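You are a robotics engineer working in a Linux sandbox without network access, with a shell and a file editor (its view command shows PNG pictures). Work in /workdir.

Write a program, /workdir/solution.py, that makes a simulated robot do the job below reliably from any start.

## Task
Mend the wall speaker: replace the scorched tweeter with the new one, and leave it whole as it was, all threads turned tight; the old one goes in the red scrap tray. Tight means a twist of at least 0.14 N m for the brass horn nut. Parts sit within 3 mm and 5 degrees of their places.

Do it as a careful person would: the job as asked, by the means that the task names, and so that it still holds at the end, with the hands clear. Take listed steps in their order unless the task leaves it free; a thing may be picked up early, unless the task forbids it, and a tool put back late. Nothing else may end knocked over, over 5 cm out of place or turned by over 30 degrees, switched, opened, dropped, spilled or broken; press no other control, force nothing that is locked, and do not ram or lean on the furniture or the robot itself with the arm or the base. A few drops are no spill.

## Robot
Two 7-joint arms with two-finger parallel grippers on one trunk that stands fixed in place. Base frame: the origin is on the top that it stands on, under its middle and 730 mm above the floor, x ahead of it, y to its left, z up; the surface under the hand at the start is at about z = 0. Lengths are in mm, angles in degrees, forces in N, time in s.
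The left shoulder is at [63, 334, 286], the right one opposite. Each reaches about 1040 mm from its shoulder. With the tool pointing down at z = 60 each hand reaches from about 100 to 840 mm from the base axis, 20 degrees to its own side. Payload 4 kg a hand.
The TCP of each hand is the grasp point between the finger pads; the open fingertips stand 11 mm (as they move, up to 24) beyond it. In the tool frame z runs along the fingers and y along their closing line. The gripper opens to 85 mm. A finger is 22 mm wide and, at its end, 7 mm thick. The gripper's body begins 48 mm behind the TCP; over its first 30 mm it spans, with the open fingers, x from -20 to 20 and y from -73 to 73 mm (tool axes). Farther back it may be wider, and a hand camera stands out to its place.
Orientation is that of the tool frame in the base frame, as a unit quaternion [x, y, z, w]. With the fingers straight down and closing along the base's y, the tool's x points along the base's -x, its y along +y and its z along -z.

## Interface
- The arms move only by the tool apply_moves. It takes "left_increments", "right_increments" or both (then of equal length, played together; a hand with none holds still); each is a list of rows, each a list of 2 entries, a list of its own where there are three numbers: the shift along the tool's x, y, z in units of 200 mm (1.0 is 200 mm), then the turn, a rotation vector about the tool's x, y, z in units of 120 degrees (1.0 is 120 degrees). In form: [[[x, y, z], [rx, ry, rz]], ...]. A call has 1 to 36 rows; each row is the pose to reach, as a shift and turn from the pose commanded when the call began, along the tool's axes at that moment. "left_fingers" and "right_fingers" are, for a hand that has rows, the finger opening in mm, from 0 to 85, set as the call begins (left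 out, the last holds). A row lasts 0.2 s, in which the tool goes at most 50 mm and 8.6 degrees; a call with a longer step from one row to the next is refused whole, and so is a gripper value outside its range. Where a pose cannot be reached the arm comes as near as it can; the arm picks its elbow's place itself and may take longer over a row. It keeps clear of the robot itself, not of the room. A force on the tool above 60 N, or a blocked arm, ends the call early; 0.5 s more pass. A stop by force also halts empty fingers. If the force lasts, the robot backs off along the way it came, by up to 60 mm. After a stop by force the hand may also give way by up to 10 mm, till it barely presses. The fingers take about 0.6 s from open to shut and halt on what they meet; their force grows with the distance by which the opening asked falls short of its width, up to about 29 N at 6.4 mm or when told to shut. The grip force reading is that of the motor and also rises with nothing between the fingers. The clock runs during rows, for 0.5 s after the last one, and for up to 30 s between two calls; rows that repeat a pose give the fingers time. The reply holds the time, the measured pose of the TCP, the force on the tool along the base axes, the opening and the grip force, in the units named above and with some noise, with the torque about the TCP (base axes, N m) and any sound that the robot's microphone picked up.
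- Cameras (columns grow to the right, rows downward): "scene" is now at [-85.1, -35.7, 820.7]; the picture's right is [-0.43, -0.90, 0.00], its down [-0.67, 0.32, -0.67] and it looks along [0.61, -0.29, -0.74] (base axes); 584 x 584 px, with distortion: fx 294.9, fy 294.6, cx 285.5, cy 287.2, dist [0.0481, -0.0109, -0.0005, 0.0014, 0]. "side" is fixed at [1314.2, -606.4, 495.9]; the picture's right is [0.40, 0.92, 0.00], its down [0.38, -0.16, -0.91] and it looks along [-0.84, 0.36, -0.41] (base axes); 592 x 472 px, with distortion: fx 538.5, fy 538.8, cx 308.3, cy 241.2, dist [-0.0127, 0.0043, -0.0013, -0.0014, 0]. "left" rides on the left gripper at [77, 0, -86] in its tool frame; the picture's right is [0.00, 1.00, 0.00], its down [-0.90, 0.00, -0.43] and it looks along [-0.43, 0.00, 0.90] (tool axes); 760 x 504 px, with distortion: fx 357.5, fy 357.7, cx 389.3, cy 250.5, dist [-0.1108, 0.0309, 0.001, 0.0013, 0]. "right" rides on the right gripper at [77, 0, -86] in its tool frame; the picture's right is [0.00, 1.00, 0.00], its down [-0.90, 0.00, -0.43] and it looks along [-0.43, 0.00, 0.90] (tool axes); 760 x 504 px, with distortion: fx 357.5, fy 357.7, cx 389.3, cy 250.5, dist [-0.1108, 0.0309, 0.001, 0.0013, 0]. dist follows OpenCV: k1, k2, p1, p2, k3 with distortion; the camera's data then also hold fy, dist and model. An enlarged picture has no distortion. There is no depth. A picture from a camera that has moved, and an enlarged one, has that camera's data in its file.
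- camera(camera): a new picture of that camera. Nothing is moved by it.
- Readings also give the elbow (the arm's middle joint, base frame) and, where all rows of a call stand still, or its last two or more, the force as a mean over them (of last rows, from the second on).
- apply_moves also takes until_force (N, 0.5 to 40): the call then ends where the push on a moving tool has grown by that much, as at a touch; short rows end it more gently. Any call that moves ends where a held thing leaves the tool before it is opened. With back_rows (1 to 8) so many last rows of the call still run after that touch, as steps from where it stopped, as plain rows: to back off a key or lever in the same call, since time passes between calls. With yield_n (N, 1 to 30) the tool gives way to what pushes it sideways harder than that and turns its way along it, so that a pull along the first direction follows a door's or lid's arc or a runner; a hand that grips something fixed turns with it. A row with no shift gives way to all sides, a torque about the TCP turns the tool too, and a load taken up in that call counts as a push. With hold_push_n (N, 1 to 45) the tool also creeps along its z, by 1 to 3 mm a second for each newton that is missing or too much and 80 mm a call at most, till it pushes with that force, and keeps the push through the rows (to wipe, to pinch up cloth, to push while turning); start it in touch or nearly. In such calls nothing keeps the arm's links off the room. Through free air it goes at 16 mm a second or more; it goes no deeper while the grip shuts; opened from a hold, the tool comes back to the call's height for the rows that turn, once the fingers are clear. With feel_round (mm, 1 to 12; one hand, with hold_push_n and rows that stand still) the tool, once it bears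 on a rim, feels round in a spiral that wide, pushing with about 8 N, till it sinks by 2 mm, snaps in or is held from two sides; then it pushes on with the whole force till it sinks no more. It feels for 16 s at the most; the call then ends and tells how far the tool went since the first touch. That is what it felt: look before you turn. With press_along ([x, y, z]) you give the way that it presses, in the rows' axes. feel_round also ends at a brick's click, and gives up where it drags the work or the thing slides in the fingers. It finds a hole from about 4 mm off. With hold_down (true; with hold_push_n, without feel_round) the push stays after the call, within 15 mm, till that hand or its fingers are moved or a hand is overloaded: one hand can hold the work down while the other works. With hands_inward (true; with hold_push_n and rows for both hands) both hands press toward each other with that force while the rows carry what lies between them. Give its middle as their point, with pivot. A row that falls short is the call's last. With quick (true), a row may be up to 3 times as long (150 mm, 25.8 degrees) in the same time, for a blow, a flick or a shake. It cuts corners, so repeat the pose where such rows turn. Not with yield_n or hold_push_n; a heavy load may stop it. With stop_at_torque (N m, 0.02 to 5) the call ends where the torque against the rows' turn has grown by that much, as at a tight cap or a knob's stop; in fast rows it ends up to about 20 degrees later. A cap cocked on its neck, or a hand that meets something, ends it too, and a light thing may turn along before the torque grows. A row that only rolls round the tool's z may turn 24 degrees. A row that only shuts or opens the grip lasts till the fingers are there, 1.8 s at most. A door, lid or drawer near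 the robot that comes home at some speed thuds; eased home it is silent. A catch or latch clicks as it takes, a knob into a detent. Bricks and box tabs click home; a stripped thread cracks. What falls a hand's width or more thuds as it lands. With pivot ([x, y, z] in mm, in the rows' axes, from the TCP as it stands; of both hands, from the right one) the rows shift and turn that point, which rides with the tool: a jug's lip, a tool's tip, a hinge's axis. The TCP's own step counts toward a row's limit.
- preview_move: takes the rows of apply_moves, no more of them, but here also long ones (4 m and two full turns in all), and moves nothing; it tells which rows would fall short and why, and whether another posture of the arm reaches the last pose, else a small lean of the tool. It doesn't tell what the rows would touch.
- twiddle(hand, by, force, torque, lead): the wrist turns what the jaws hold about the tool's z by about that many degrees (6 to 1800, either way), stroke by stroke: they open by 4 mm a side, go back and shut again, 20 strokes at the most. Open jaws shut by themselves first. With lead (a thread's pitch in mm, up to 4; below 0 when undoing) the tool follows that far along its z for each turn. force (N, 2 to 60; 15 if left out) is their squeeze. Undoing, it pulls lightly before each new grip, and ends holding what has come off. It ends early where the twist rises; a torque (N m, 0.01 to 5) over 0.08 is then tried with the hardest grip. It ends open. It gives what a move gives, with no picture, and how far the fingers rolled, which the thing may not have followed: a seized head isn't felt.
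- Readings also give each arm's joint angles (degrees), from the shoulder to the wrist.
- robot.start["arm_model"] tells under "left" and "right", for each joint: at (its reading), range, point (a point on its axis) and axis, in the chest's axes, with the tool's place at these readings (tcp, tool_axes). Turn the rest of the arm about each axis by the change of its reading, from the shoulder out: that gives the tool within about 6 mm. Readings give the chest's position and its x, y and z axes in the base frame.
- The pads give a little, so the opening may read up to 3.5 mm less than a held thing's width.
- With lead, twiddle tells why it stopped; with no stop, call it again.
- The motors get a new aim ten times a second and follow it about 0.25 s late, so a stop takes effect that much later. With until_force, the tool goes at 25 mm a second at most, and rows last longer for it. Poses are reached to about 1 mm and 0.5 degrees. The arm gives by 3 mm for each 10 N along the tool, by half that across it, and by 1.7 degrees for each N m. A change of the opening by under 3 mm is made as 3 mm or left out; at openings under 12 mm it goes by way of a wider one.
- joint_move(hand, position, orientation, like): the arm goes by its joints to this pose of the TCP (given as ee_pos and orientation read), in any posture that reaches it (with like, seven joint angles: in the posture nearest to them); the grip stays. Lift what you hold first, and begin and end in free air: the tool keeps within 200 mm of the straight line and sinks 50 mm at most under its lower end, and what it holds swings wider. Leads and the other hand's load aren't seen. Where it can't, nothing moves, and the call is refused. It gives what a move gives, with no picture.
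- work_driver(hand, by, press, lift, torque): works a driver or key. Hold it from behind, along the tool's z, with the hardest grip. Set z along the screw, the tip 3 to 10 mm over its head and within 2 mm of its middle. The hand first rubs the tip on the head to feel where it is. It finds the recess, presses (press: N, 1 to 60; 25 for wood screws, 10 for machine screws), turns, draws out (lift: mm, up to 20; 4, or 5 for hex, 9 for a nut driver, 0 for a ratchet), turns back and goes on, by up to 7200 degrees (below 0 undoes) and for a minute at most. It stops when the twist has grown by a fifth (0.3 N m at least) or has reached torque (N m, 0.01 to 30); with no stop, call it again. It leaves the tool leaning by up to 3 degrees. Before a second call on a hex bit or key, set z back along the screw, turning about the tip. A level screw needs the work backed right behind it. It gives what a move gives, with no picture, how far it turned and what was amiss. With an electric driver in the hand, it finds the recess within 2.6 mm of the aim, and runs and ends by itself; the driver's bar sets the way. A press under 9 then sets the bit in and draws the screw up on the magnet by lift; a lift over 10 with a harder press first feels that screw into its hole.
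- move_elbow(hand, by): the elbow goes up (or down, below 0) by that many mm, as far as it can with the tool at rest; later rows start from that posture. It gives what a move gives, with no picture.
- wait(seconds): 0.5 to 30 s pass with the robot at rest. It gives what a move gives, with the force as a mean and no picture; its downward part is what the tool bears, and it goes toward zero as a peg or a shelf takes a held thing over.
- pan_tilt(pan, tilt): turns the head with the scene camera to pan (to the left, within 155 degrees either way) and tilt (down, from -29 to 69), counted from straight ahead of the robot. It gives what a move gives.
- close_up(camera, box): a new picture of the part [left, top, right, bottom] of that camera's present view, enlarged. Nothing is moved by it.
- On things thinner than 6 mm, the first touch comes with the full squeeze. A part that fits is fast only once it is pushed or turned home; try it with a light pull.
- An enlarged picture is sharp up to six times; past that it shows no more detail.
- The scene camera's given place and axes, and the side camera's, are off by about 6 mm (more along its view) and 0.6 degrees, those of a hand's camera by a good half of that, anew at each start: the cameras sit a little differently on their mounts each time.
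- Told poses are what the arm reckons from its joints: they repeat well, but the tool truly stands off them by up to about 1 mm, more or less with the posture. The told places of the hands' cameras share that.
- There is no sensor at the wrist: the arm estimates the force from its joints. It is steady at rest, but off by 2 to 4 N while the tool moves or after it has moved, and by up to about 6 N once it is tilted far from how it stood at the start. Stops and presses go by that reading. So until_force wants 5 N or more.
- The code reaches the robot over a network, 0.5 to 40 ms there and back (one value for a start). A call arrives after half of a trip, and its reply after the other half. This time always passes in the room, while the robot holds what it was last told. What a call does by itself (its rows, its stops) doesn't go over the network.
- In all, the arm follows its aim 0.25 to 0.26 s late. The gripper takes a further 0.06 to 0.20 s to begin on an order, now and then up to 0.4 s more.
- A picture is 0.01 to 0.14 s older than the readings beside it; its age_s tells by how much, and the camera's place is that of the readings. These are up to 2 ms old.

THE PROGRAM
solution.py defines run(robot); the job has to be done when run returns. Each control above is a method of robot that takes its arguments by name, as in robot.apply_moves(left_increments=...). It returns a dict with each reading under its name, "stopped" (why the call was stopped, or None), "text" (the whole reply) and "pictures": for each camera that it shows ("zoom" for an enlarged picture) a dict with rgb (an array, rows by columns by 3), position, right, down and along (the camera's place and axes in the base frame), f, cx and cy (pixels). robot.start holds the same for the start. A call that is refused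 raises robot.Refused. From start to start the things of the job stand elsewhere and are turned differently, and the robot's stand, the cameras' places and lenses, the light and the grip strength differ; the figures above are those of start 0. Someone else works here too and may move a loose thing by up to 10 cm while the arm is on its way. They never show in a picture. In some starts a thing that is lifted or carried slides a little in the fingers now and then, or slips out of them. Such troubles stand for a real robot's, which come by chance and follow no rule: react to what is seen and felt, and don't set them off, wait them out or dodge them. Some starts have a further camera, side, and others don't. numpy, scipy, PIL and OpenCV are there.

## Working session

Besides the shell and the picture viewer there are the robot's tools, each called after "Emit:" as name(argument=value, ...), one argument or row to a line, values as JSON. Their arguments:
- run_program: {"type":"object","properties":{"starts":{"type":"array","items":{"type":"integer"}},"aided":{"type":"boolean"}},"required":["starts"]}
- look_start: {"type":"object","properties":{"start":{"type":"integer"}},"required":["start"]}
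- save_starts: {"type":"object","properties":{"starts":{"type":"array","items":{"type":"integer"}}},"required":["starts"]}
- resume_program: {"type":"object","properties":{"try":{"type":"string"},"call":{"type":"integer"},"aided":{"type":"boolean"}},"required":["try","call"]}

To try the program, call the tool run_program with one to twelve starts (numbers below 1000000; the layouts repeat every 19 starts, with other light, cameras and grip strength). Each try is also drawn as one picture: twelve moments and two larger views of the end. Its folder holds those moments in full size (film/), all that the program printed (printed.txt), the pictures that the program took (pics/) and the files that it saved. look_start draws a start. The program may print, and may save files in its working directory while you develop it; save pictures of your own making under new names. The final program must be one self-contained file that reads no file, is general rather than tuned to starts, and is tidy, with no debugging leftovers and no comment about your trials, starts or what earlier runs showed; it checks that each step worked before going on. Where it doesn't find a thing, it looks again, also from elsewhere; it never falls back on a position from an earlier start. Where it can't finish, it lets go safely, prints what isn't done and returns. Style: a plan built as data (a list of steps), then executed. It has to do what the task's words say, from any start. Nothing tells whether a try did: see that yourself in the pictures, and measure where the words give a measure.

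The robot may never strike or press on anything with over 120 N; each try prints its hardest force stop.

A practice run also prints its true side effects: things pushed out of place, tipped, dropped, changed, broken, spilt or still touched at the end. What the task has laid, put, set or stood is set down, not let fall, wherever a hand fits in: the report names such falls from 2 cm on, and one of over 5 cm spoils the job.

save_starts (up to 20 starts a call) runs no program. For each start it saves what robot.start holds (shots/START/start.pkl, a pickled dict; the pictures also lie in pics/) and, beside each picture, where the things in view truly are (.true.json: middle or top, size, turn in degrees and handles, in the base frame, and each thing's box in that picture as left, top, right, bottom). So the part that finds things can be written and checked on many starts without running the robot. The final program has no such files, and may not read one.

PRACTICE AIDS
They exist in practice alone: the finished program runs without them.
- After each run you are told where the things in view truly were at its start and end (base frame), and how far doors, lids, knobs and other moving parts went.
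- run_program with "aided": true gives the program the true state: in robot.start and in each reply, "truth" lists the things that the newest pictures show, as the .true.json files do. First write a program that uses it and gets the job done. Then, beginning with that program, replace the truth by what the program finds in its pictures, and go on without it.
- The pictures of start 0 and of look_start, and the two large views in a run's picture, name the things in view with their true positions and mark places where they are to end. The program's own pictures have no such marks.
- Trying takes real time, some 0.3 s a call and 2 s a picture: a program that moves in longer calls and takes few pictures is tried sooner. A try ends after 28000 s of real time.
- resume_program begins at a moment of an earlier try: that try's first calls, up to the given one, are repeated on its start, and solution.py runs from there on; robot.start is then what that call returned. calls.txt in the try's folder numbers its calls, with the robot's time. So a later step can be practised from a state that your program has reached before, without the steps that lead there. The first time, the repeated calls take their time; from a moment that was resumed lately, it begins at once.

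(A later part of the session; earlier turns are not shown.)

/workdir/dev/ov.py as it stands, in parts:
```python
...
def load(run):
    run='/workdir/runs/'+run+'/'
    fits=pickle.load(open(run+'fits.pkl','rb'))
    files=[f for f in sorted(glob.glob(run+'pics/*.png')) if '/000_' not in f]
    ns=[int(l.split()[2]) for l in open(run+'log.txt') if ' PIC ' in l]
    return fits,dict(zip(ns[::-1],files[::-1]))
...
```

```bash
cd /workdir && cat src/d_job.py
```

```text
# ------------------------------------------------------------------------------------------ job

THREAD_PITCH = 1.0
THREAD_LENGTH = 6.5
TWIST = 0.25
# Room under a carried part, in case it slides in the fingers.
SLACK = 10
# Where to aim beside the measured place when a part does not go in at once.
OFFSETS = [(0, 0), (0, 0)] + [(r * math.cos(a), r * math.sin(a))
                              for r, a0 in ((1.2, 0), (2.2, np.pi / 4))
                              for a in a0 + np.pi / 2 * np.array([1, 3, 0, 2])]


class Job:
    """What is known of the bench, and the steps of the repair."""

    def __init__(self, robot, middle):
        self.middle = middle
        hands = ("right", "left") if middle[1] < 0 else ("left", "right")
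        self.arm, self.idle_arm = (Arm(robot, hand) for hand in hands)
        self.speaker, self.tray, self.mat = Body(SPEAKER), Body(TRAY), None
        self.parts = {name: Body(part.shape) for name, part in PARTS.items()}
        self.fitted = set(PARTS) - {"new tweeter"}
        self.held = self.grip = self.grip_as_seen = self.offsets = None

    # What is where

    @property
    def yaw(self):
        """The tool's heading at the speaker: across it, the way that suits the wrist."""
        bearing = self.arm.bearing(self.speaker.pose[:3, 3])
        return bearing + wrapped(heading(self.speaker.pose[:3, 1]) - bearing, 180)

    def seat(self, name):
        return pose(carried(self.speaker.pose, PARTS[name].seat), (0, 0, self.yaw + 90))

    def move_speaker(self, place):
        self.speaker.pose = place
        for name in self.fitted:
            self.parts[name].pose = self.seat(name)

    def bodies(self, *without):
        """All that has a known place, but for these bodies."""
        if self.held:
            self.parts[self.held].pose = self.arm.pose @ self.grip
        return [body for body in (self.speaker, self.tray, *self.parts.values())
                if body.pose is not None and body not in without]

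    def gaps(self, points, *without):
        """How far each point stays from everything but these bodies."""
        things = self.bodies(*without) + [self.mat] * bool(self.mat)
        return np.min([points[:, 2] + 100] + [thing.distance(points) for thing in things], axis=0)

    # Moving about

    def travel(self, goal, opening=None):
        """Go up, across and down to a pose, no higher than hand and load need to stay clear."""
        arm, load = self.arm, self.parts.get(self.held)
        points = hand_shape(max(arm.read("opening"), opening or 0)).points
        if load:
            cargo = carried(self.grip, load.shape.points)
            points = np.vstack([points, cargo, cargo - SLACK * arm.aim[2, :3]])
        askew = norm(turn_of(inv(arm.aim) @ goal)) > 70 or abs(arm.read("joint angles")[2]) > 35
        by_joints = askew and not load
        for level in range(210 if by_joints else 0 if load else 120, 420, 10):
            ends = [shift(z=max(0, level - end[2, 3])) @ end for end in (arm.aim, goal)]
            count = 3 + int(norm((ends[1] - ends[0])[:3, 3]) / 12)
            if all(self.gaps(carried(between(*ends, share), points), load).min() > 10
                   for share in np.linspace(0, 1, count)):
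                break
        stride = 20 if load else 35
        if ends[0][2, 3] > arm.aim[2, 3]:
            arm.go(ends[0], stride=stride, rest=1)
        if by_joints:
            arm.swing(ends[1])
        elif ends[1][2, 3] > goal[2, 3]:
            arm.go(ends[1], stride=stride, rest=1)
        arm.go(goal, stride=stride, rest=2, opening=opening)

    def look_down_on(self, point, back):
        """A picture of a place from this far, with the tool as upright as the reach allows."""
        bearing = self.arm.bearing(point)
        yaw = bearing if self.speaker.pose is None else self.yaw
        views = [aimed(point, yaw, 0, back)] + [aimed(point, bearing, t, back) for t in range(5, 61, 5)]
        view = next(filter(self.arm.reaches, views), None)
        if view is not None:
            self.travel(view, 85)
        return self.arm.look()

    def overviews(self):
        """Pictures of the bench from one place after another."""
        for x, y, back in ((-40, 0, 330), (-270, 0, 300), (200, 0, 330), (-130, 0, 250), (100, 0, 250)):
            yield self.look_down_on(carried(self.speaker.pose, (x, y, 0)), back)

    # Seeing things

    def see_speaker(self, shot):
        """Measure the speaker anew; tells how far it was from where it was thought to be."""
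        before = self.speaker.pose
        others = self.bodies(self.speaker)
        found = fit([shot], self.speaker, others, ON_MAT)
        if not sure(found, SPEAKER) or found.support < 0.75:
            found = self.find_speaker(shot)
            if not found:
                raise Trouble("the speaker is not in sight")
            found = fit([shot], Body(SPEAKER, shift(z=MAT_LEVEL - found.pose[2, 3]) @ found.pose),
                        [], ON_MAT)
        self.move_speaker(found.pose)
        return norm((found.pose - before)[:3, 3])

    def find_speaker(self, shot):
        fits = []
        for guess in candidates(shot, SPEAKER, MAT_LEVEL, []):
            stack = [Body(PARTS[name].shape, guess @ shift(*PARTS[name].seat)) for name in self.fitted]
            fits.append(fit([shot], Body(SPEAKER, guess), stack, (30, 30, 15, 0, 0, 15)))
        fits = [found for found in fits if sure(found, SPEAKER) and found.support > 0.8]
        return max(fits, key=lambda found: found.seen * found.support, default=None)

    def see_standing(self, body, shots, level=MAT_LEVEL):
        """Look for a body standing at this level, first where it last was, then anywhere in the
        pictures. Tells how far it has moved; if it is not seen, its place is forgotten."""
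        before, body.pose = body.pose, None
        others = self.bodies()
        for shot in shots:
            for guesses in (lambda: [] if before is None else [shift(z=level - before[2, 3]) @ before],
                            lambda: candidates(shot, body.shape, level, others)):
                fits = [fit([shot], Body(body.shape, guess), others, ON_MAT) for guess in guesses()]
                fits = [found for found in fits if sure(found, body.shape)]
                if fits:
                    body.pose = max(fits, key=lambda found: found.seen * found.support).pose
                    return np.inf if before is None else norm((body.pose - before)[:3, 3])
        return np.inf

    def search(self, body, name):
        self.see_standing(body, self.overviews())
        if body.pose is None:
            raise Trouble(f"the {name} is not to be seen")

    def fit_in_fingers(self, shot, grip):
        """The held part's pose in the tool frame; it may have slid and swung between the pads."""
        body = self.parts[self.held]
        others = self.bodies(body) + self.mat.clutter
        pivot = shift(z=body.shape.face)
        fits = []
        for tilt, slide in product((0, 12, -12, 30, -30), (0, 7, 14)):
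            guess = shift(z=-slide) @ shot.tool @ grip @ pivot @ spin(x=tilt) @ inv(pivot)
            found = fit([shot], Body(body.shape, guess), others, IN_FINGERS, (14, 9, 5, 3, 2, 2))
            change = inv(guess @ pivot) @ found.pose @ pivot
            if sure(found, body.shape) and norm(change[:3, 3]) < 12 and norm(turn_of(change)) < 15:
                fits.append(found)
                if found.support > 0.8 or tilt == slide == 0 and norm(change[:3, 3]) < 1:
                    break
        if not fits:
            raise Trouble(f"the {self.held} is not seen clearly in the fingers")
        return inv(shot.tool) @ max(fits, key=lambda found: found.seen * found.support).pose

    def offsets_in_fingers(self, shot):
        body = self.parts[self.held]
        return edge_offsets(shot, Body(body.shape, shot.tool @ self.grip_as_seen),
                            self.bodies(body) + self.mat.clutter)

    def check_grip(self):
        """See whether the held part has slid in the fingers, and allow for it."""
        shot = self.arm.look(carried(self.arm.pose @ self.grip, self.parts[self.held].shape.points))
        unmoved = abs(self.offsets_in_fingers(shot) - self.offsets) < 0.7
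        if unmoved.sum() <= 0.3 * np.isfinite(self.offsets).sum():
            seen = self.fit_in_fingers(shot, self.grip_as_seen)
            self.grip, self.grip_as_seen = self.grip @ inv(self.grip_as_seen) @ seen, seen
            self.offsets = self.offsets_in_fingers(shot)

    # Taking and putting

    def best_grasp(self, name):
        """The yaw, tilt and opening with which the hand best gets at a part."""
        body = self.parts[name]
        shape = body.shape
        if name in self.fitted:
            return self.yaw, 0, shape.width + 15
        if shape.period:
            yaws = [heading(body.pose[:3, 1]) + turn for turn in (0, 180)]
        else:
            yaws = [self.yaw + turn for turn in range(0, 360, 15)]
        options = sorted((0.2 * tilt + 0.03 * abs(wrapped(yaw - self.yaw)) + 0.2 * (24 - spare),
                          yaw, tilt, shape.width + spare)
                         for tilt in range(0, 61, 5) for yaw in yaws for spare in (24, 12))
        best, most = None, -np.inf
        for cost, yaw, tilt, opening in options:
            if 14 - cost < most:
                break
            poses = [self.grasp(body, yaw, tilt, back) for back in (0, 25, 50, 110)]
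            if all(map(self.arm.reaches, poses)):
                hand = hand_shape(opening).points
                room = self.gaps(np.vstack([carried(tool, hand) for tool in poses]), body).min()
                if min(room, 14) - cost > most and room > 0:
                    best, most = (yaw, tilt, opening), min(room, 14) - cost
        if best is None:
            raise Trouble(f"the hand cannot get at the {name}")
        return best

    @staticmethod
    def grasp(body, yaw, tilt, back=0):
        waist = body.shape.face - 6
        if body.shape.period:
            yaw += wrapped(heading(body.pose[:3, 1]) - yaw, 180)
        return aimed(carried(body.pose, (0, 0, waist)), yaw, tilt,
                     body.shape.grip - waist - tilt / 7 + back)

    def approach(self, name):
        """Bring the open fingers round a part, looking on the way. False if it has moved."""
        arm, body = self.arm, self.parts[name]

        def moved():
            if name in self.fitted:
                return self.see_speaker(arm.look())
            return self.see_standing(body, [arm.look()])

        if body.pose is None:
            self.search(body, name)
        yaw, tilt, opening = self.best_grasp(name)
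        self.travel(self.grasp(body, yaw, tilt, 100), opening)
        if moved() > 12:
            return False
        arm.go(self.grasp(body, yaw, tilt, 32), rest=2)
        if moved() > 3:
            return False
        arm.centre(self.grasp(body, yaw, tilt, 30))
        if arm.feel_to(self.grasp(body, yaw, tilt), 6) or moved() > 2:
            arm.go(arm.aim @ shift(z=-40), stride=10)
            return False
        return True

    def close_on(self, name):
        """Shut the fingers on a part that still rests, and note how it sits in them."""
        arm, body = self.arm, self.parts[name]
        arm.fingers(0)
        if abs(arm.read("opening") - body.shape.width + 1) > 4:
            raise Trouble(f"the fingers have missed the {name}")
        arm.load = arm.read("opening")
        if not body.shape.period:
            body.pose = pose(body.pose[:3, 3], (0, 0, heading(arm.pose[:3, 0]) + 90))
        self.held, self.grip = name, inv(arm.pose) @ body.pose
        self.fitted.discard(name)
        self.note_grip()

    def note_grip(self):
        """Measure the grip while the height of the held part is known."""
        body = self.parts[self.held]
        others = self.bodies(body) + self.mat.clutter
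        shot = self.arm.look(body.points)
        found = fit([shot], body, others, (3, 3, 0, 0, 0, 1), (8, 5, 3, 2, 2))
        if sure(found, body.shape):
            self.grip = inv(shot.tool) @ found.pose
        self.grip_as_seen = self.grip
        self.grip_as_seen = self.fit_in_fingers(shot, self.grip)
        self.offsets = self.offsets_in_fingers(shot)

    def take(self, name):
        if self.held == name:
            return
        if not any(self.approach(name) for _ in range(5)):
            raise Trouble(f"the hand does not get round the {name}")
        from_seat = name in self.fitted
        if from_seat and PARTS[name].shape is NUT:
            self.unscrew(name)
        self.close_on(name)
        lift = shift(z=PARTS[name].entry + 8 if from_seat else 12) @ self.arm.aim
        if self.arm.feel_to(lift, 25):
            raise Trouble(f"the {name} does not come away")
        if from_seat:
            self.arm.go(aimed(self.arm.aim[:3, 3], self.yaw))

    def unscrew(self, name):
        arm, body = self.arm, self.parts[name]
        for _ in range(8):
            if "come off" in (arm.twiddle(-740, -THREAD_PITCH) or "") or self.pulls_off(name):
                body.pose = shift(*arm.pose[:3, 3]) @ shift(z=-NUT.grip)
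                return
        raise Trouble(f"the {name} does not come off")

    def pulls_off(self, name):
        """Undo a nut a little more and pull on it, if it has risen to the end of its thread."""
        arm = self.arm
        start = aimed(arm.pose[:3, 3], self.yaw)
        if start[2, 3] < self.seat(name)[2, 3] + NUT.grip + THREAD_LENGTH / 3:
            return False
        arm.go(start, rest=2)
        arm.fingers(0)
        arm.go(shift(z=0.5) @ start @ spin(z=-50))
        if not arm.feel_to(shift(z=7) @ arm.aim, 8):
            return True
        arm.fingers(NUT.width + 10)
        arm.go(start, rest=2)
        return False

    def free_spot(self, name):
        """Where to stand the held part: a big one far out and a small one close by, well inside
        the mat, with room for the hand now and later, and out of its way to the other parts."""
        body = self.parts[name]
        shape = body.shape
        hand, column = hand_shape(shape.width + 14).points, shape.column()
        hands = [Body(hand_shape(other.shape.width + 14), self.grasp(other, self.yaw, 0))
                 for other in self.parts.values() if other is not body and other.pose is not None]
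        places = level_grid(self.speaker.pose[:3, 3], 400, 7, MAT_LEVEL).reshape(-1, 3)
        places = places[self.mat.inside(places) > 40]
        places = places[self.gaps(places, body) > shape.width / 2 + 10]
        places = places[np.argsort(norm(places - body.pose[:3, 3], axis=1))]
        places, enough = (places[::-1], 8) if shape.radius > 50 else (places, 14)
        best, most = None, 2
        for place in places:
            spot = pose(place, (0, 0, self.yaw + 90))
            space, later = carried(spot, column), self.grasp(Body(shape, spot), self.yaw, 0)
            room = min(self.mat.inside(space).min(), enough)
            for gaps in (lambda: self.gaps(space, body), lambda: self.gaps(carried(later, hand), body),
                         lambda: np.array([other.distance(carried(spot, shape.points)) for other in hands])):
                room = room if room <= most else min(room, gaps().min())
            if room <= most or not self.arm.reaches(shift(z=100) @ later):
                continue
            for turn in (0,) if shape.period else (0, -30, -60, -90):
                now = spot @ spin(z=turn) @ inv(self.grip)
                fits = min(room, self.gaps(carried(now, hand), body).min())
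                if fits > most and self.arm.reaches(now):
                    best, most = spot @ spin(z=turn), fits
            if most == enough:
                break
        if best is None:
            raise Trouble(f"there is no room for the {name}")
        return best

    def release(self):
        """Open the fingers and draw the hand back."""
        arm, body = self.arm, self.parts[self.held]
        body.pose = arm.pose @ self.grip
        self.held = None
        arm.fingers(body.shape.width + 14)
        arm.go(arm.aim @ shift(z=-30), stride=8)
        arm.go(arm.aim @ shift(z=-45), rest=2)

    def put(self, spot):
        """Stand the held part at a pose, and look whether it does."""
        arm, name = self.arm, self.held
        body = self.parts[name]
        self.travel(shift(z=SLACK + 12) @ spot @ inv(self.grip))
        self.check_grip()
        arm.go(shift(z=SLACK + 5) @ spot @ inv(self.grip), stride=10)
        touched = arm.feel_to(shift(z=-12) @ spot @ inv(self.grip))
        if touched and (arm.pose @ self.grip)[2, 3] > spot[2, 3] + 4:
            self.check_grip()
        if not touched or (arm.pose @ self.grip)[2, 3] > spot[2, 3] + 6:
            raise Trouble(f"the {name} did not come to stand")
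        self.release()
        body.pose = spot
        self.see_standing(body, [arm.look()], spot[2, 3])
        if body.pose is None:
            raise Trouble(f"the {name} is not where it was put")

    def insert(self, name, depth_left):
        """Lower the held part into its seat, till it is at most this far above it."""
        arm, entry = self.arm, PARTS[name].entry

        def tool(height, offset):
            return self.seat(name) @ shift(*offset, height) @ inv(self.grip)

        def gap():
            return (arm.pose @ self.grip - self.seat(name))[2, 3]

        self.travel(tool(entry + SLACK + 12, (0, 0)))
        for offset in OFFSETS:
            self.see_speaker(arm.look())
            self.check_grip()
            if self.lean() > 12:
                raise Trouble(f"the {name} has turned in the fingers")
            arm.centre(tool(entry + 5, offset))
            arm.feel_to(tool(-4, offset))
            if gap() > depth_left + 3:
                self.check_grip()
            if gap() < depth_left + 3:
                return
            arm.go(shift(z=entry + 8 - gap()) @ arm.aim, stride=5, rest=2)
        raise Trouble(f"the {name} does not go in")

    def lean(self):
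        """How far the held part is from upright when the tool is."""
        return angle_between(self.grip[:3, 2], np.array([0, 0, -1.0]))

    def check_seated(self, name):
        body = self.parts[name]
        self.fitted.add(name)
        shot = self.arm.look()
        self.see_speaker(shot)
        found = fit([shot], body, self.bodies(body), (3, 0.3, 10, 10, 10, 5))
        error = inv(body.pose) @ found.pose
        if not sure(found, body.shape) or norm(error[:3, 3]) > 3 or norm(turn_of(error)) > 5:
            raise Trouble(f"the {name} does not sit right")

    # The steps

    def clear_the_way(self):
        """Raise the working hand, gently at first, and put the idle one off to its own side."""
        arm, idle = self.arm, self.idle_arm
        arm.move(shift(z=45) @ arm.aim, stride=4, yield_n=3)
        arm.move(shift(z=max(0, 410 - arm.pose[2, 3])) @ arm.pose)
        aside = idle.shoulder * (1, 0.7, 1) + (370, 0, 80)
        idle.move(frame(aside, idle.aim[:3, :3]), until_force=15)

    def survey(self):
        """Find the speaker, learn from it how the camera sits, and chart what stands about."""
        arm = self.arm
        self.speaker.pose = None
        outward = pose(self.middle, (0, 0, arm.bearing(self.middle)))
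        for x, y in ((100, 0), (220, 0), (100, 170), (100, -170), (-80, 0)):
            first = self.look_down_on(carried(outward, (x, y, 0)), 380)
            found = self.find_speaker(first)
            if found:
                break
        else:
            raise Trouble("the speaker is not to be seen")
        self.move_speaker(shift(z=MAT_LEVEL - found.pose[2, 3]) @ found.pose)
        corners = carried(found.pose, [(x, y, 60) for x in (-183, -55, 47) for y in (-72, 72)])
        pixels = first.pixels(corners)
        columns, rows = pixels[first.shows(pixels)].round().astype(int).T
        white = np.median(first.rgb[rows, columns], axis=0)
        arm.balance = arm.balance * white.mean() / white

        shots = []
        for x, back, turn in ((-20, 280, 0), (20, 200, 65), (-50, 200, -90), (0, 200, -180), (-20, 200, 0)):
            sense = math.copysign(1, wrapped(self.yaw - arm.bearing(found.pose[:3, 3])))
            self.travel(aimed(carried(self.speaker.pose, (x, 0, 0)), self.yaw + sense * turn, 0, back))
            shots.append(arm.look())
        found = fit(shots, self.speaker, self.bodies(self.speaker), ON_MAT, (20, 14, 8, 5, 3, 2, 2),
                    mount_freedom=(10, 10, 10, 2, 2, 2))
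        if found.support < 0.85:
            raise Trouble("the views of the speaker do not agree")
        arm.mount = first.mount = found.mount
        self.move_speaker(found.pose)

        for body, name in ((self.tray, "scrap tray"), (self.parts["new tweeter"], "new tweeter")):
            self.see_standing(body, [*shots, first])
            if body.pose is None:
                self.search(body, name)
        self.mat = Mat([*shots, first], found.pose[:3, 3], self.bodies())

    def bring_near(self, name):
        """Stand a part where the upright hand can take it, unless it is there already."""
        if self.held or self.parts[name].pose is None or self.best_grasp(name)[1]:
            self.lay_aside(name)

    def lay_aside(self, name):
        self.take(name)
        self.put(self.free_spot(name))

    def scrap(self, name):
        self.take(name)

        def spot():
            return pose(carried(self.tray.pose, (0, 0, TRAY_FLOOR)), (0, 0, self.yaw + 90))

        for _ in range(4):
            self.travel(shift(z=130) @ spot() @ inv(self.grip))
            if self.see_standing(self.tray, [self.arm.look()]) < 4:
                return self.put(spot())
            if self.tray.pose is None:
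                raise Trouble("the scrap tray is not where it was")
        raise Trouble("the scrap tray does not stand still")

    def take_upright(self, name):
        self.take(name)
        if self.lean() > 8:
            self.lay_aside(name)
            self.take(name)

    def fit_part(self, name):
        self.take_upright(name)
        self.insert(name, 0)
        if name != "guard":
            self.arm.press(7)
        elif not any("snap" in self.arm.press(depth) for depth in (13, 17, 21, 25)):
            raise Trouble("the guard does not snap home")
        self.release()
        self.check_seated(name)

    def screw_on(self, name):
        arm = self.arm
        self.take_upright(name)
        self.insert(name, THREAD_LENGTH)
        self.held, arm.load = None, 0
        self.fitted.add(name)
        for _ in range(8):
            stopped = arm.twiddle(720, THREAD_PITCH, torque=TWIST) or ""
            if "torque asked for" in stopped and abs(arm.reply["fingers rolled"]) < 30:
                break
            height = max(arm.pose[2, 3] - self.seat(name)[2, 3] - 1.5, NUT.grip)
            arm.go(aimed(carried(self.seat(name), (0, 0, height)), heading(arm.pose[:3, 0])), rest=2)
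        else:
            raise Trouble(f"the {name} does not get tight")
        arm.go(arm.aim @ shift(z=-30), stride=8)
        self.travel(self.grasp(Body(NUT, self.seat(name)), self.yaw, 0, 45))
        self.check_seated(name)

    def withdraw(self):
        self.travel(aimed(self.speaker.pose[:3, 3], self.yaw, 0, 280), 85)

    def recover(self):
        """Get into a state from which a step can begin again: fingers empty, hand up."""
        arm = self.arm
        arm.load = 0
        if self.held and arm.read("opening") < 8:
            self.parts[self.held].pose, self.held = None, None
        arm.move(shift(z=60) @ arm.aim, stride=10)
        arm.look()


PLAN = [
    (Job.clear_the_way,),
    (Job.survey,),
    (Job.bring_near, "new tweeter"),
    (Job.lay_aside, "guard"),
    (Job.lay_aside, "first nut"),
    (Job.lay_aside, "second nut"),
    (Job.lay_aside, "horn plate"),
    (Job.lay_aside, "spacer ring"),
    (Job.scrap, "old tweeter"),
    (Job.fit_part, "new tweeter"),
    (Job.fit_part, "spacer ring"),
    (Job.fit_part, "horn plate"),
    (Job.screw_on, "first nut"),
    (Job.screw_on, "second nut"),
    (Job.fit_part, "guard"),
    (Job.withdraw,),
]
ATTEMPTS = 4


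def describe(step):
    return " ".join([step[0].__name__.replace("_", " "), *step[1:]])


def carry_out(job, step, robot):
    """Try a step till it has worked; tells whether it has."""
    for _ in range(ATTEMPTS):
        try:
            step[0](job, *step[1:])
            return True
        except (Trouble, robot.Refused) as trouble:
            print(f"{describe(step)}: {trouble}")
            job.recover()
    return False


def run(robot):
    job = Job(robot, find_mat(robot))
    for index, step in enumerate(PLAN):
        if not carry_out(job, step, robot):
            print("Not done:", "; ".join(map(describe, PLAN[index:])))
            return
    print("The speaker is mended.")
```

```bash
cd /workdir && ls runs | tail -30 && ls runs/027_start4 runs/027_start9 runs/027_start14 && cat dev/ov.py dev/lg.sh dev/ed.py && nproc && free -g
```

```text
019_start4
019_start5
019_start6
019_start7
019_start8
019_start9
020_start0
020_start10
020_start3
020_start5
020_start6
020_start9
021_start5
022_start5
023_start3
024_start3
025_start3
026_start3
027_start1
027_start11
027_start14
027_start15
027_start16
027_start17
027_start18
027_start2
027_start4
027_start7
027_start8
027_start9
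runs/027_start14:
calls.txt
film
film.png
fits.pkl
log.txt
pics
printed.txt
rec_10_c252.pkl
rec_10_c258.pkl
rec_13_c359.pkl
rec_13_c391.pkl
rec_13_c422.pkl
solution.py
state_02_c20.pkl
state_03_c41.pkl
state_04_c65.pkl
state_05_c104.pkl
state_06_c145.pkl
state_07_c169.pkl
state_08_c191.pkl
state_09_c217.pkl
state_10_c241.pkl
state_10_c254.pkl
state_10_c260.pkl
state_11_c285.pkl
state_12_c317.pkl
state_13_c348.pkl
state_13_c361.pkl
state_13_c393.pkl

runs/027_start4:
calls.txt
film
film.png
fits.pkl
log.txt
pics
printed.txt
rec_06_c154.pkl
rec_06_c166.pkl
rec_06_c168.pkl
solution.py
state_02_c20.pkl
state_03_c41.pkl
state_04_c65.pkl
state_05_c104.pkl
state_06_c137.pkl
state_06_c156.pkl
state_06_c168.pkl

runs/027_start9:
calls.txt
film
film.png
fits.pkl
log.txt
pics
printed.txt
rec_13_c326.pkl
rec_13_c348.pkl
rec_13_c370.pkl
solution.py
state_02_c19.pkl
state_03_c40.pkl
state_04_c64.pkl
state_05_c104.pkl
state_06_c142.pkl
state_07_c164.pkl
state_08_c188.pkl
state_09_c213.pkl
state_10_c236.pkl
state_11_c258.pkl
state_12_c283.pkl
state_13_c314.pkl
state_13_c328.pkl
state_13_c350.pkl
# ov.py run pic[,pic..] : overlay the fits of these pictures
import sys,pickle,json,glob
exec(''.join(open('/workdir/src/'+f).read() for f in ('a_model.py','b_vision.py')))
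from PIL import Image
def load(run):
    run='/workdir/runs/'+run+'/'
    fits=pickle.load(open(run+'fits.pkl','rb'))
    files=[f for f in sorted(glob.glob(run+'pics/*.png')) if '/000_' not in f]
    ns=[int(l.split()[2]) for l in open(run+'log.txt') if ' PIC ' in l]
    return fits,dict(zip(ns[::-1],files[::-1]))
def pic(f):
    d=json.load(open(f[:-3]+'json')); d['rgb']=np.array(Image.open(f).convert('RGB')); return d
def shape(n): return SPEAKER if n=='speaker' else TRAY if n=='tray' else PARTS[n].shape
def draw(shot,name,P,im,col,others=()):
    s=shape(name); q=carried(P,s.edges[:,:3]); d=cast(shot.eye,q,[*others,Body(s,P),shot.hand])[0]; ok=d>norm(q-shot.eye,axis=1)-1.5
    for x in shot.pixels(q[ok]): cv2.circle(im,tuple(int(v*16) for v in x),12,col,-1,cv2.LINE_AA,4)
if __name__=='__main__':
    fits,files=load(sys.argv[1]); ims=[]
    for n in map(int,sys.argv[2].split(',')):
        im=np.ascontiguousarray((255*(pic(files[n])['rgb'][:,:,::-1]/255.)**.75).astype(np.uint8))
        fs=[f for f in fits if f['pic']==n]
        for name in {f['name'] for f in fs}:
            if len(sys.argv)>3: break
            f=max((f for f in fs if f['name']==name),key=lambda f:f['support'])
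            draw(Shot(pic(files[n]),f['mount'],f['balance'],f['opening']),name,f['pose'],im,(0,255,0) if f['support']>.55 else (0,0,255))
        cv2.putText(im,str(n),(5,20),0,.7,(0,255,255),2); ims.append(cv2.resize(im,(608,403),interpolation=cv2.INTER_AREA))
    if len(ims)>1 and len(ims)%2: ims.append(ims[0]*0)
    out=ims[0] if len(ims)==1 else np.vstack([np.hstack(ims[i:i+2]) for i in range(0,len(ims),2)])
    cv2.imwrite('/workdir/pics/ov.png',out)
#!/bin/sh
# lg.sh run [fits]
f=/workdir/runs/$1/log.txt
if [ -n "$2" ]; then cat $f; else grep -v '      fit' $f; fi | sed -e 's/stopped in row/row/; s/(right hand): the force on the tool changed.*/touch/; s/apply r //; s/right_fingers/fing/; s/until_force/uf/' | cut -c1-170
M,V,A,J=('/workdir/src/'+f for f in('a_model.py','b_vision.py','c_arm.py','d_job.py'))
def sub(f,a,b):
    s=open(f).read(); assert s.count(a)==1,(f,a,s.count(a)); open(f,'w').write(s.replace(a,b))
2
               total        used        free      shared  buff/cache   available
Mem:               3           0           3           0           0           3
Swap:              0           0           0
```

```bash
cd /workdir && for s in 1 2 4 8 9 14 18 7 11 15 16 17; do echo "== $s"; cat runs/027_start$s/printed.txt | head -12 | cut -c1-200; grep -n "left the tool" runs/027_start$s/log.txt | cut -c1-200; done
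```

```text
== 1
fit part guard: the guard is not to be seen
fit part guard: the guard is not to be seen
fit part guard: the guard is not to be seen
Not done: fit part guard; withdraw
real s 1280
== 2
The speaker is mended.
real s 1224
== 4
lay aside horn plate: the part has slipped from the fingers
lay aside horn plate: the hand cannot get at the horn plate
lay aside horn plate: the hand cannot get at the horn plate
Not done: lay aside horn plate; lay aside spacer ring; scrap old tweeter; fit part new tweeter; fit part spacer ring; fit part horn plate; screw on first nut; screw on second nut; fit part guard; with
real s 673
273:  c154 t667 apply r [203.0 -115.5 73.3 y-90.8 t0.1 -0.2] o0.0 F [0.4, -0.6, 2.2] q3 -11 q7 19  STOP stopped in row 8 (right hand): the held thing left the tool; the commanded pose is now the 
== 8
The speaker is mended.
real s 1231
== 9
screw on second nut: the part has slipped from the fingers
screw on second nut: the hand does not get round the second nut
screw on second nut: the hand does not get round the second nut
Not done: screw on second nut; fit part guard; withdraw
real s 1072
600:  c326 t1084 apply r [3.9 47.1 167.3 y-88.4 t0.2 -0.3] o0.0 F [-0.4, 0.4, -1.5] q3 -1 q7 58  STOP stopped in row 7 (right hand): the held thing left the tool; the commanded pose is now the 
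== 14
fit part spacer ring: the part has slipped from the fingers
fit part spacer ring: the spacer ring is not seen clearly in the fingers
screw on second nut: the part has slipped from the fingers
screw on second nut: the hand does not get round the second nut
screw on second nut: the hand does not get round the second nut
Not done: screw on second nut; fit part guard; withdraw
real s 1145
449:  c252 t796 apply r [-73.5 -122.9 159.3 y-89.7 t5.2 0.3] o23.9 F [1.5, 2.4, -3.2] q3 -12 q7 46  STOP stopped in row 7 (right hand): the held thing left the tool; the commanded pose is now the hear
666:  c359 t1118 apply r [118.5 50.1 131.9 y-44.9 t-0.2 0.1] o0.0 F [1.0, 1.3, -2.7] q3 -14 q7 84  STOP stopped in row 5 (right hand): the held thing left the tool; the commanded pose is now the 
== 18
fit part horn plate: the part has slipped from the fingers
fit part horn plate: the horn plate is not seen clearly in the fingers
The speaker is mended.
real s 1251
498:  c274 t844 apply r [198.3 -120.4 160.4 y-89.7 t0.2 -0.1] o33.6 F [-0.2, 0.3, -2.8] q3 -18 q7 19  STOP stopped in row 6 (right hand): the held thing left the tool; the commanded pose is now the he
== 7
The speaker is mended.
real s 1204
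== 11
screw on first nut: the first nut does not sit right
screw on first nut: the first nut does not sit right
The speaker is mended.
real s 1862
== 15
The speaker is mended.
real s 1211
== 16
The speaker is mended.
real s 1228
== 17
The speaker is mended.
real s 1198
```

```bash
cd /workdir && for p in "4 c154" "9 c326" "14 c252" "14 c359" "18 c274"; do set -- $p; echo "=== start $1"; sh dev/lg.sh 027_start$1 | grep -B12 -A3 "  $2 " | cut -c1-150; done
```

```text
=== start 4
> close_on horn plate
  c148 t646 [0.2 -0.3 107.5 y-90.3 t0.1 -0.5] o54.0 F [0.9, -0.8, 1.2] q3 -11 q7 46 {'fing': 0.0}  
> note_grip
  c149 PIC 34 zoom 1.0
     grip [-0.41  0.6  37.54] lean 0.4 seen [-0.25  0.6  37.5 ]
  c150 t651 [0.3 0.0 157.0 y-90.3 t0.1 -0.5] o54.0 F [-1.6, -2.1, 1.5] q3 -11 q7 46 {'uf': 25}  
  c151 t652 [0.3 0.0 156.7 y-90.3 t0.1 -0.5] o54.0 F [-1.6, -2.1, 1.5] q3 -11 q7 46   
> free_spot horn plate
      [203.2 -113.4 10.0 y-0.0 t0.0 0.0]
> put
  c152 t661 [-0.1 0.1 169.6 y-90.3 t0.1 -0.5] o54.0 F [-0.9, -1.2, 0.6] q3 -11 q7 46   
  c153 t664 [203.3 -114.7 170.1 y-90.8 t0.2 -0.4] o54.0 F [0.1, -0.8, 1.6] q3 -12 q7 21   
  c154 t667 [203.0 -115.5 73.3 y-90.8 t0.1 -0.2] o0.0 F [0.4, -0.6, 2.2] q3 -11 q7 19  STOP row 8 (right hand): the held thing left the tool; the comm
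!  put Trouble('the part has slipped from the fingers')
!  lay_aside Trouble('the part has slipped from the fingers')
> recover
=== start 9
  c318 PIC 79 zoom 1.0
  c319 t1074 [118.4 23.2 76.1 y-45.0 t0.2 -0.0] o45.2 F [1.4, -0.4, -0.7] q3 -12 q7 81   
  c320 t1077 [118.7 23.5 45.5 y-45.0 t0.2 -0.0] o45.2 F [-0.3, -0.1, -1.6] q3 -11 q7 80 {'uf': 6}  
  c321 PIC 80 zoom 1.0
> close_on second nut
  c322 t1078 [118.7 23.4 45.5 y-45.0 t0.2 -0.0] o21.2 F [-0.4, -0.1, -1.4] q3 -11 q7 80 {'fing': 0.0}  
> note_grip
  c323 PIC 81 zoom 2.3
     grip [ 0.01  0.   35.44] lean 0.1 seen [-0.88 -0.03 35.43]
  c324 t1080 [118.1 23.4 57.8 y-45.0 t0.2 -0.0] o21.2 F [-0.1, 0.4, -1.0] q3 -11 q7 80 {'uf': 25}  
> insert second nut
  c325 t1082 [118.8 23.2 150.0 y-45.0 t0.2 -0.0] o21.2 F [-0.3, 0.9, -0.7] q3 -14 q7 82   
  c326 t1084 [3.9 47.1 167.3 y-88.4 t0.2 -0.3] o0.0 F [-0.4, 0.4, -1.5] q3 -1 q7 58  STOP row 7 (right hand): the held thing left the tool; the comman
!  insert Trouble('the part has slipped from the fingers')
!  screw_on Trouble('the part has slipped from the fingers')
> recover
=== start 14
  c244 t786 [-74.2 -119.8 61.8 y-89.8 t5.0 0.2] o63.2 F [0.2, 1.2, -2.1] q3 -12 q7 46   
  c245 PIC 58 zoom 1.0
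  c246 t788 [-74.3 -119.9 59.8 y-89.8 t5.0 0.2] o63.2 F [0.9, 1.6, -1.9] q3 -12 q7 46   
  c247 t791 [-75.0 -122.4 30.3 y-89.8 t5.0 0.2] o63.2 F [2.3, 0.1, -1.0] q3 -12 q7 46 {'uf': 6}  
  c248 PIC 59 zoom 1.0
> close_on spacer ring
  c249 t793 [-74.8 -122.8 31.5 y-89.8 t5.0 0.1] o52.0 F [2.3, -0.1, 0.3] q3 -12 q7 46 {'fing': 0.0}  
> note_grip
  c250 PIC 60 zoom 1.6
     grip [-1.39  0.1  21.49] lean 5.1 seen [-0.67  0.08 20.87]
  c251 t794 [-74.9 -122.6 42.0 y-89.8 t5.2 0.2] o52.0 F [2.4, -1.2, -5.0] q3 -12 q7 46 {'uf': 25}  
> insert spacer ring
  c252 t796 [-73.5 -122.9 159.3 y-89.7 t5.2 0.3] o23.9 F [1.5, 2.4, -3.2] q3 -12 q7 46  STOP row 7 (right hand): the held thing left the tool; the com
!  insert Trouble('the part has slipped from the fingers')
!  fit_part Trouble('the part has slipped from the fingers')
> recover
=== start 14
  c351 t1109 [118.5 49.8 77.9 y-44.9 t-0.3 0.2] o45.3 F [0.9, -1.0, 0.7] q3 -11 q7 83   
  c352 PIC 91 zoom 1.0
  c353 t1110 [118.5 49.7 76.1 y-45.1 t-0.2 0.1] o45.3 F [0.2, -0.8, 0.1] q3 -11 q7 83   
  c354 t1113 [118.9 49.3 45.7 y-45.1 t-0.2 0.1] o45.3 F [-1.5, -0.1, -0.1] q3 -10 q7 82 {'uf': 6}  
  c355 PIC 92 zoom 1.0
> close_on second nut
  c356 t1115 [118.7 49.4 45.9 y-45.1 t-0.2 0.1] o21.6 F [-1.2, -0.2, -0.3] q3 -10 q7 82 {'fing': 0.0}  
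> note_grip
  c357 PIC 93 zoom 2.3
     grip [-0.55  0.04 36.  ] lean 0.4 seen [-0.61  0.03 35.25]
  c358 t1116 [118.5 50.1 58.6 y-45.1 t-0.3 0.2] o21.6 F [1.0, -0.4, -2.7] q3 -11 q7 82 {'uf': 25}  
> insert second nut
  c359 t1118 [118.5 50.1 131.9 y-44.9 t-0.2 0.1] o0.0 F [1.0, 1.3, -2.7] q3 -14 q7 84  STOP row 5 (right hand): the held thing left the tool; the comm
!  insert Trouble('the part has slipped from the fingers')
!  screw_on Trouble('the part has slipped from the fingers')
> recover
=== start 18
  c266 PIC 67 zoom 1.0
  c267 t833 [197.8 -120.2 78.8 y-89.7 t0.2 -0.1] o78.0 F [1.4, 1.0, -0.2] q3 -16 q7 17   
  c268 t834 [198.0 -121.1 79.2 y-89.7 t0.2 -0.1] o78.0 F [0.9, 0.8, -2.1] q3 -16 q7 17   
  c269 t837 [198.5 -120.4 48.6 y-89.7 t0.1 -0.2] o78.0 F [0.0, 1.7, -2.2] q3 -15 q7 16 {'uf': 6}  
  c270 PIC 68 zoom 1.0
> close_on horn plate
  c271 t839 [198.4 -120.5 49.1 y-89.7 t0.2 -0.1] o53.9 F [-1.1, 1.6, 0.7] q3 -15 q7 16 {'fing': 0.0}  
> note_grip
  c272 PIC 69 zoom 1.0
     grip [ 0.39  0.16 39.23] lean 0.2 seen [ 0.42  0.14 38.81]
  c273 t841 [198.3 -120.3 60.7 y-89.7 t0.2 -0.1] o53.9 F [0.2, 1.0, -1.3] q3 -16 q7 16 {'uf': 25}  
> insert horn plate
  c274 t844 [198.3 -120.4 160.4 y-89.7 t0.2 -0.1] o33.6 F [-0.2, 0.3, -2.8] q3 -18 q7 19  STOP row 6 (right hand): the held thing left the tool; the c
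!  insert Trouble('the part has slipped from the fingers')
!  fit_part Trouble('the part has slipped from the fingers')
> recover
```

```bash
cd /workdir && for s in 1 2 4 8 9 14 18 7 11; do echo "== $s"; awk '/=== step/{st=$3} /> note_grip/{k="note"} /> check_grip/{k="chk"} /     grip /{print st,k,$0}' runs/027_start$s/log.txt | python -c "
import sys,re
last=None
for l in sys.stdin:
    g=l.split('seen')[1].strip()
    if l.split()[1]=='chk' and g!=last[0]: print('  ',last[1].strip(),'\n  ',l.strip())
    last=(g,l)
"; done
```

```text
== 1
== 2
== 4
== 8
   2 note      grip [-5.61  0.07 35.53] lean 15.0 seen [-5.41  0.08 35.31] 
   2 chk      grip [-7.78  0.1  41.97] lean 15.9 seen [-7.57  0.11 41.75]
   6 note      grip [ 0.59  0.01 38.29] lean 0.4 seen [ 0.74  0.01 38.33] 
   6 chk      grip [ 0.15  0.05 44.53] lean 0.3 seen [ 0.33  0.05 44.57]
== 9
   11 note      grip [-0.08  0.01 37.86] lean 0.3 seen [-0.28  0.02 38.01] 
   11 chk      grip [ 0.22  0.08 45.32] lean 0.6 seen [ 0.04  0.09 45.46]
== 14
== 18
== 7
== 11
```

```bash
cd /workdir && sh dev/lg.sh 027_start9 | grep -A26 "  c326 " | grep PIC | tr '\n' ' '; echo; sh dev/lg.sh 027_start14 | grep -A40 "  c359 " | grep PIC | tr '\n' ' '; python - <<'X'
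import pickle,glob
import numpy as np
np.set_printoptions(suppress=True,precision=1,linewidth=200)
f=sorted(glob.glob('/workdir/shots/*/start.pkl'))[0]
s=pickle.load(open(f,'rb'))
m=s['arm_model']['right']
for k,v in m.items(): print(k,v)
X
python dev/ov.py 027_start9 82,83,85,86 x; cp pics/ov.png pics/ov9.png; python dev/ov.py 027_start14 94,95,97,98 x
```

```text
  c328 PIC 82 zoom 1.0   c330 PIC 83 zoom 1.0   c332 PIC 84 zoom 1.0   c334 PIC 85 zoom 1.0   c336 PIC 86 zoom 1.0 
  c361 PIC 94 zoom 1.0   c363 PIC 95 zoom 1.0   c365 PIC 96 zoom 1.0   c367 PIC 97 zoom 1.0   c369 PIC 98 zoom 1.0   c372 PIC 99 zoom 1.0   c374 PIC 100 zoom 1.0   c376 PIC 101 zoom 1.0   c378 PIC 102 zoom 1.0   c380 PIC 103 zoom 1.0 at [7.57, 9.01, 37.47, 84.75, -5.45, 88.09, -150.12]
range [[-175.0, 175.0], [-126.0, 126.0], [-175.0, 175.0], [2.0, 145.0], [-175.0, 175.0], [-117.0, 117.0], [-175.0, 175.0]]
point [[60.0, -330.0, -128.3], [60.7, -335.3, 0.0], [94.2, -337.3, 207.8], [130.0, -327.5, 415.0], [314.0, -425.3, 407.4], [406.0, -477.7, 403.9], [406.0, -477.6, 236.4]]
axis [[0.0, 0.0, 1.0], [-0.1317, 0.9913, 0.0], [-0.1552, -0.0206, -0.9877], [0.4912, 0.8658, -0.0953], [-0.8677, 0.4959, 0.0335], [0.4962, 0.8682, -0.0004], [0.0003, 0.0003, 1.0]]
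slides [False, False, False, False, False, False, False]
tcp [406.0, -477.6, 94.4]
tool_axes [[-1.0, -0.0024, 0.0003], [-0.0024, 1.0, -0.0003], [-0.0003, -0.0003, -1.0]]
```

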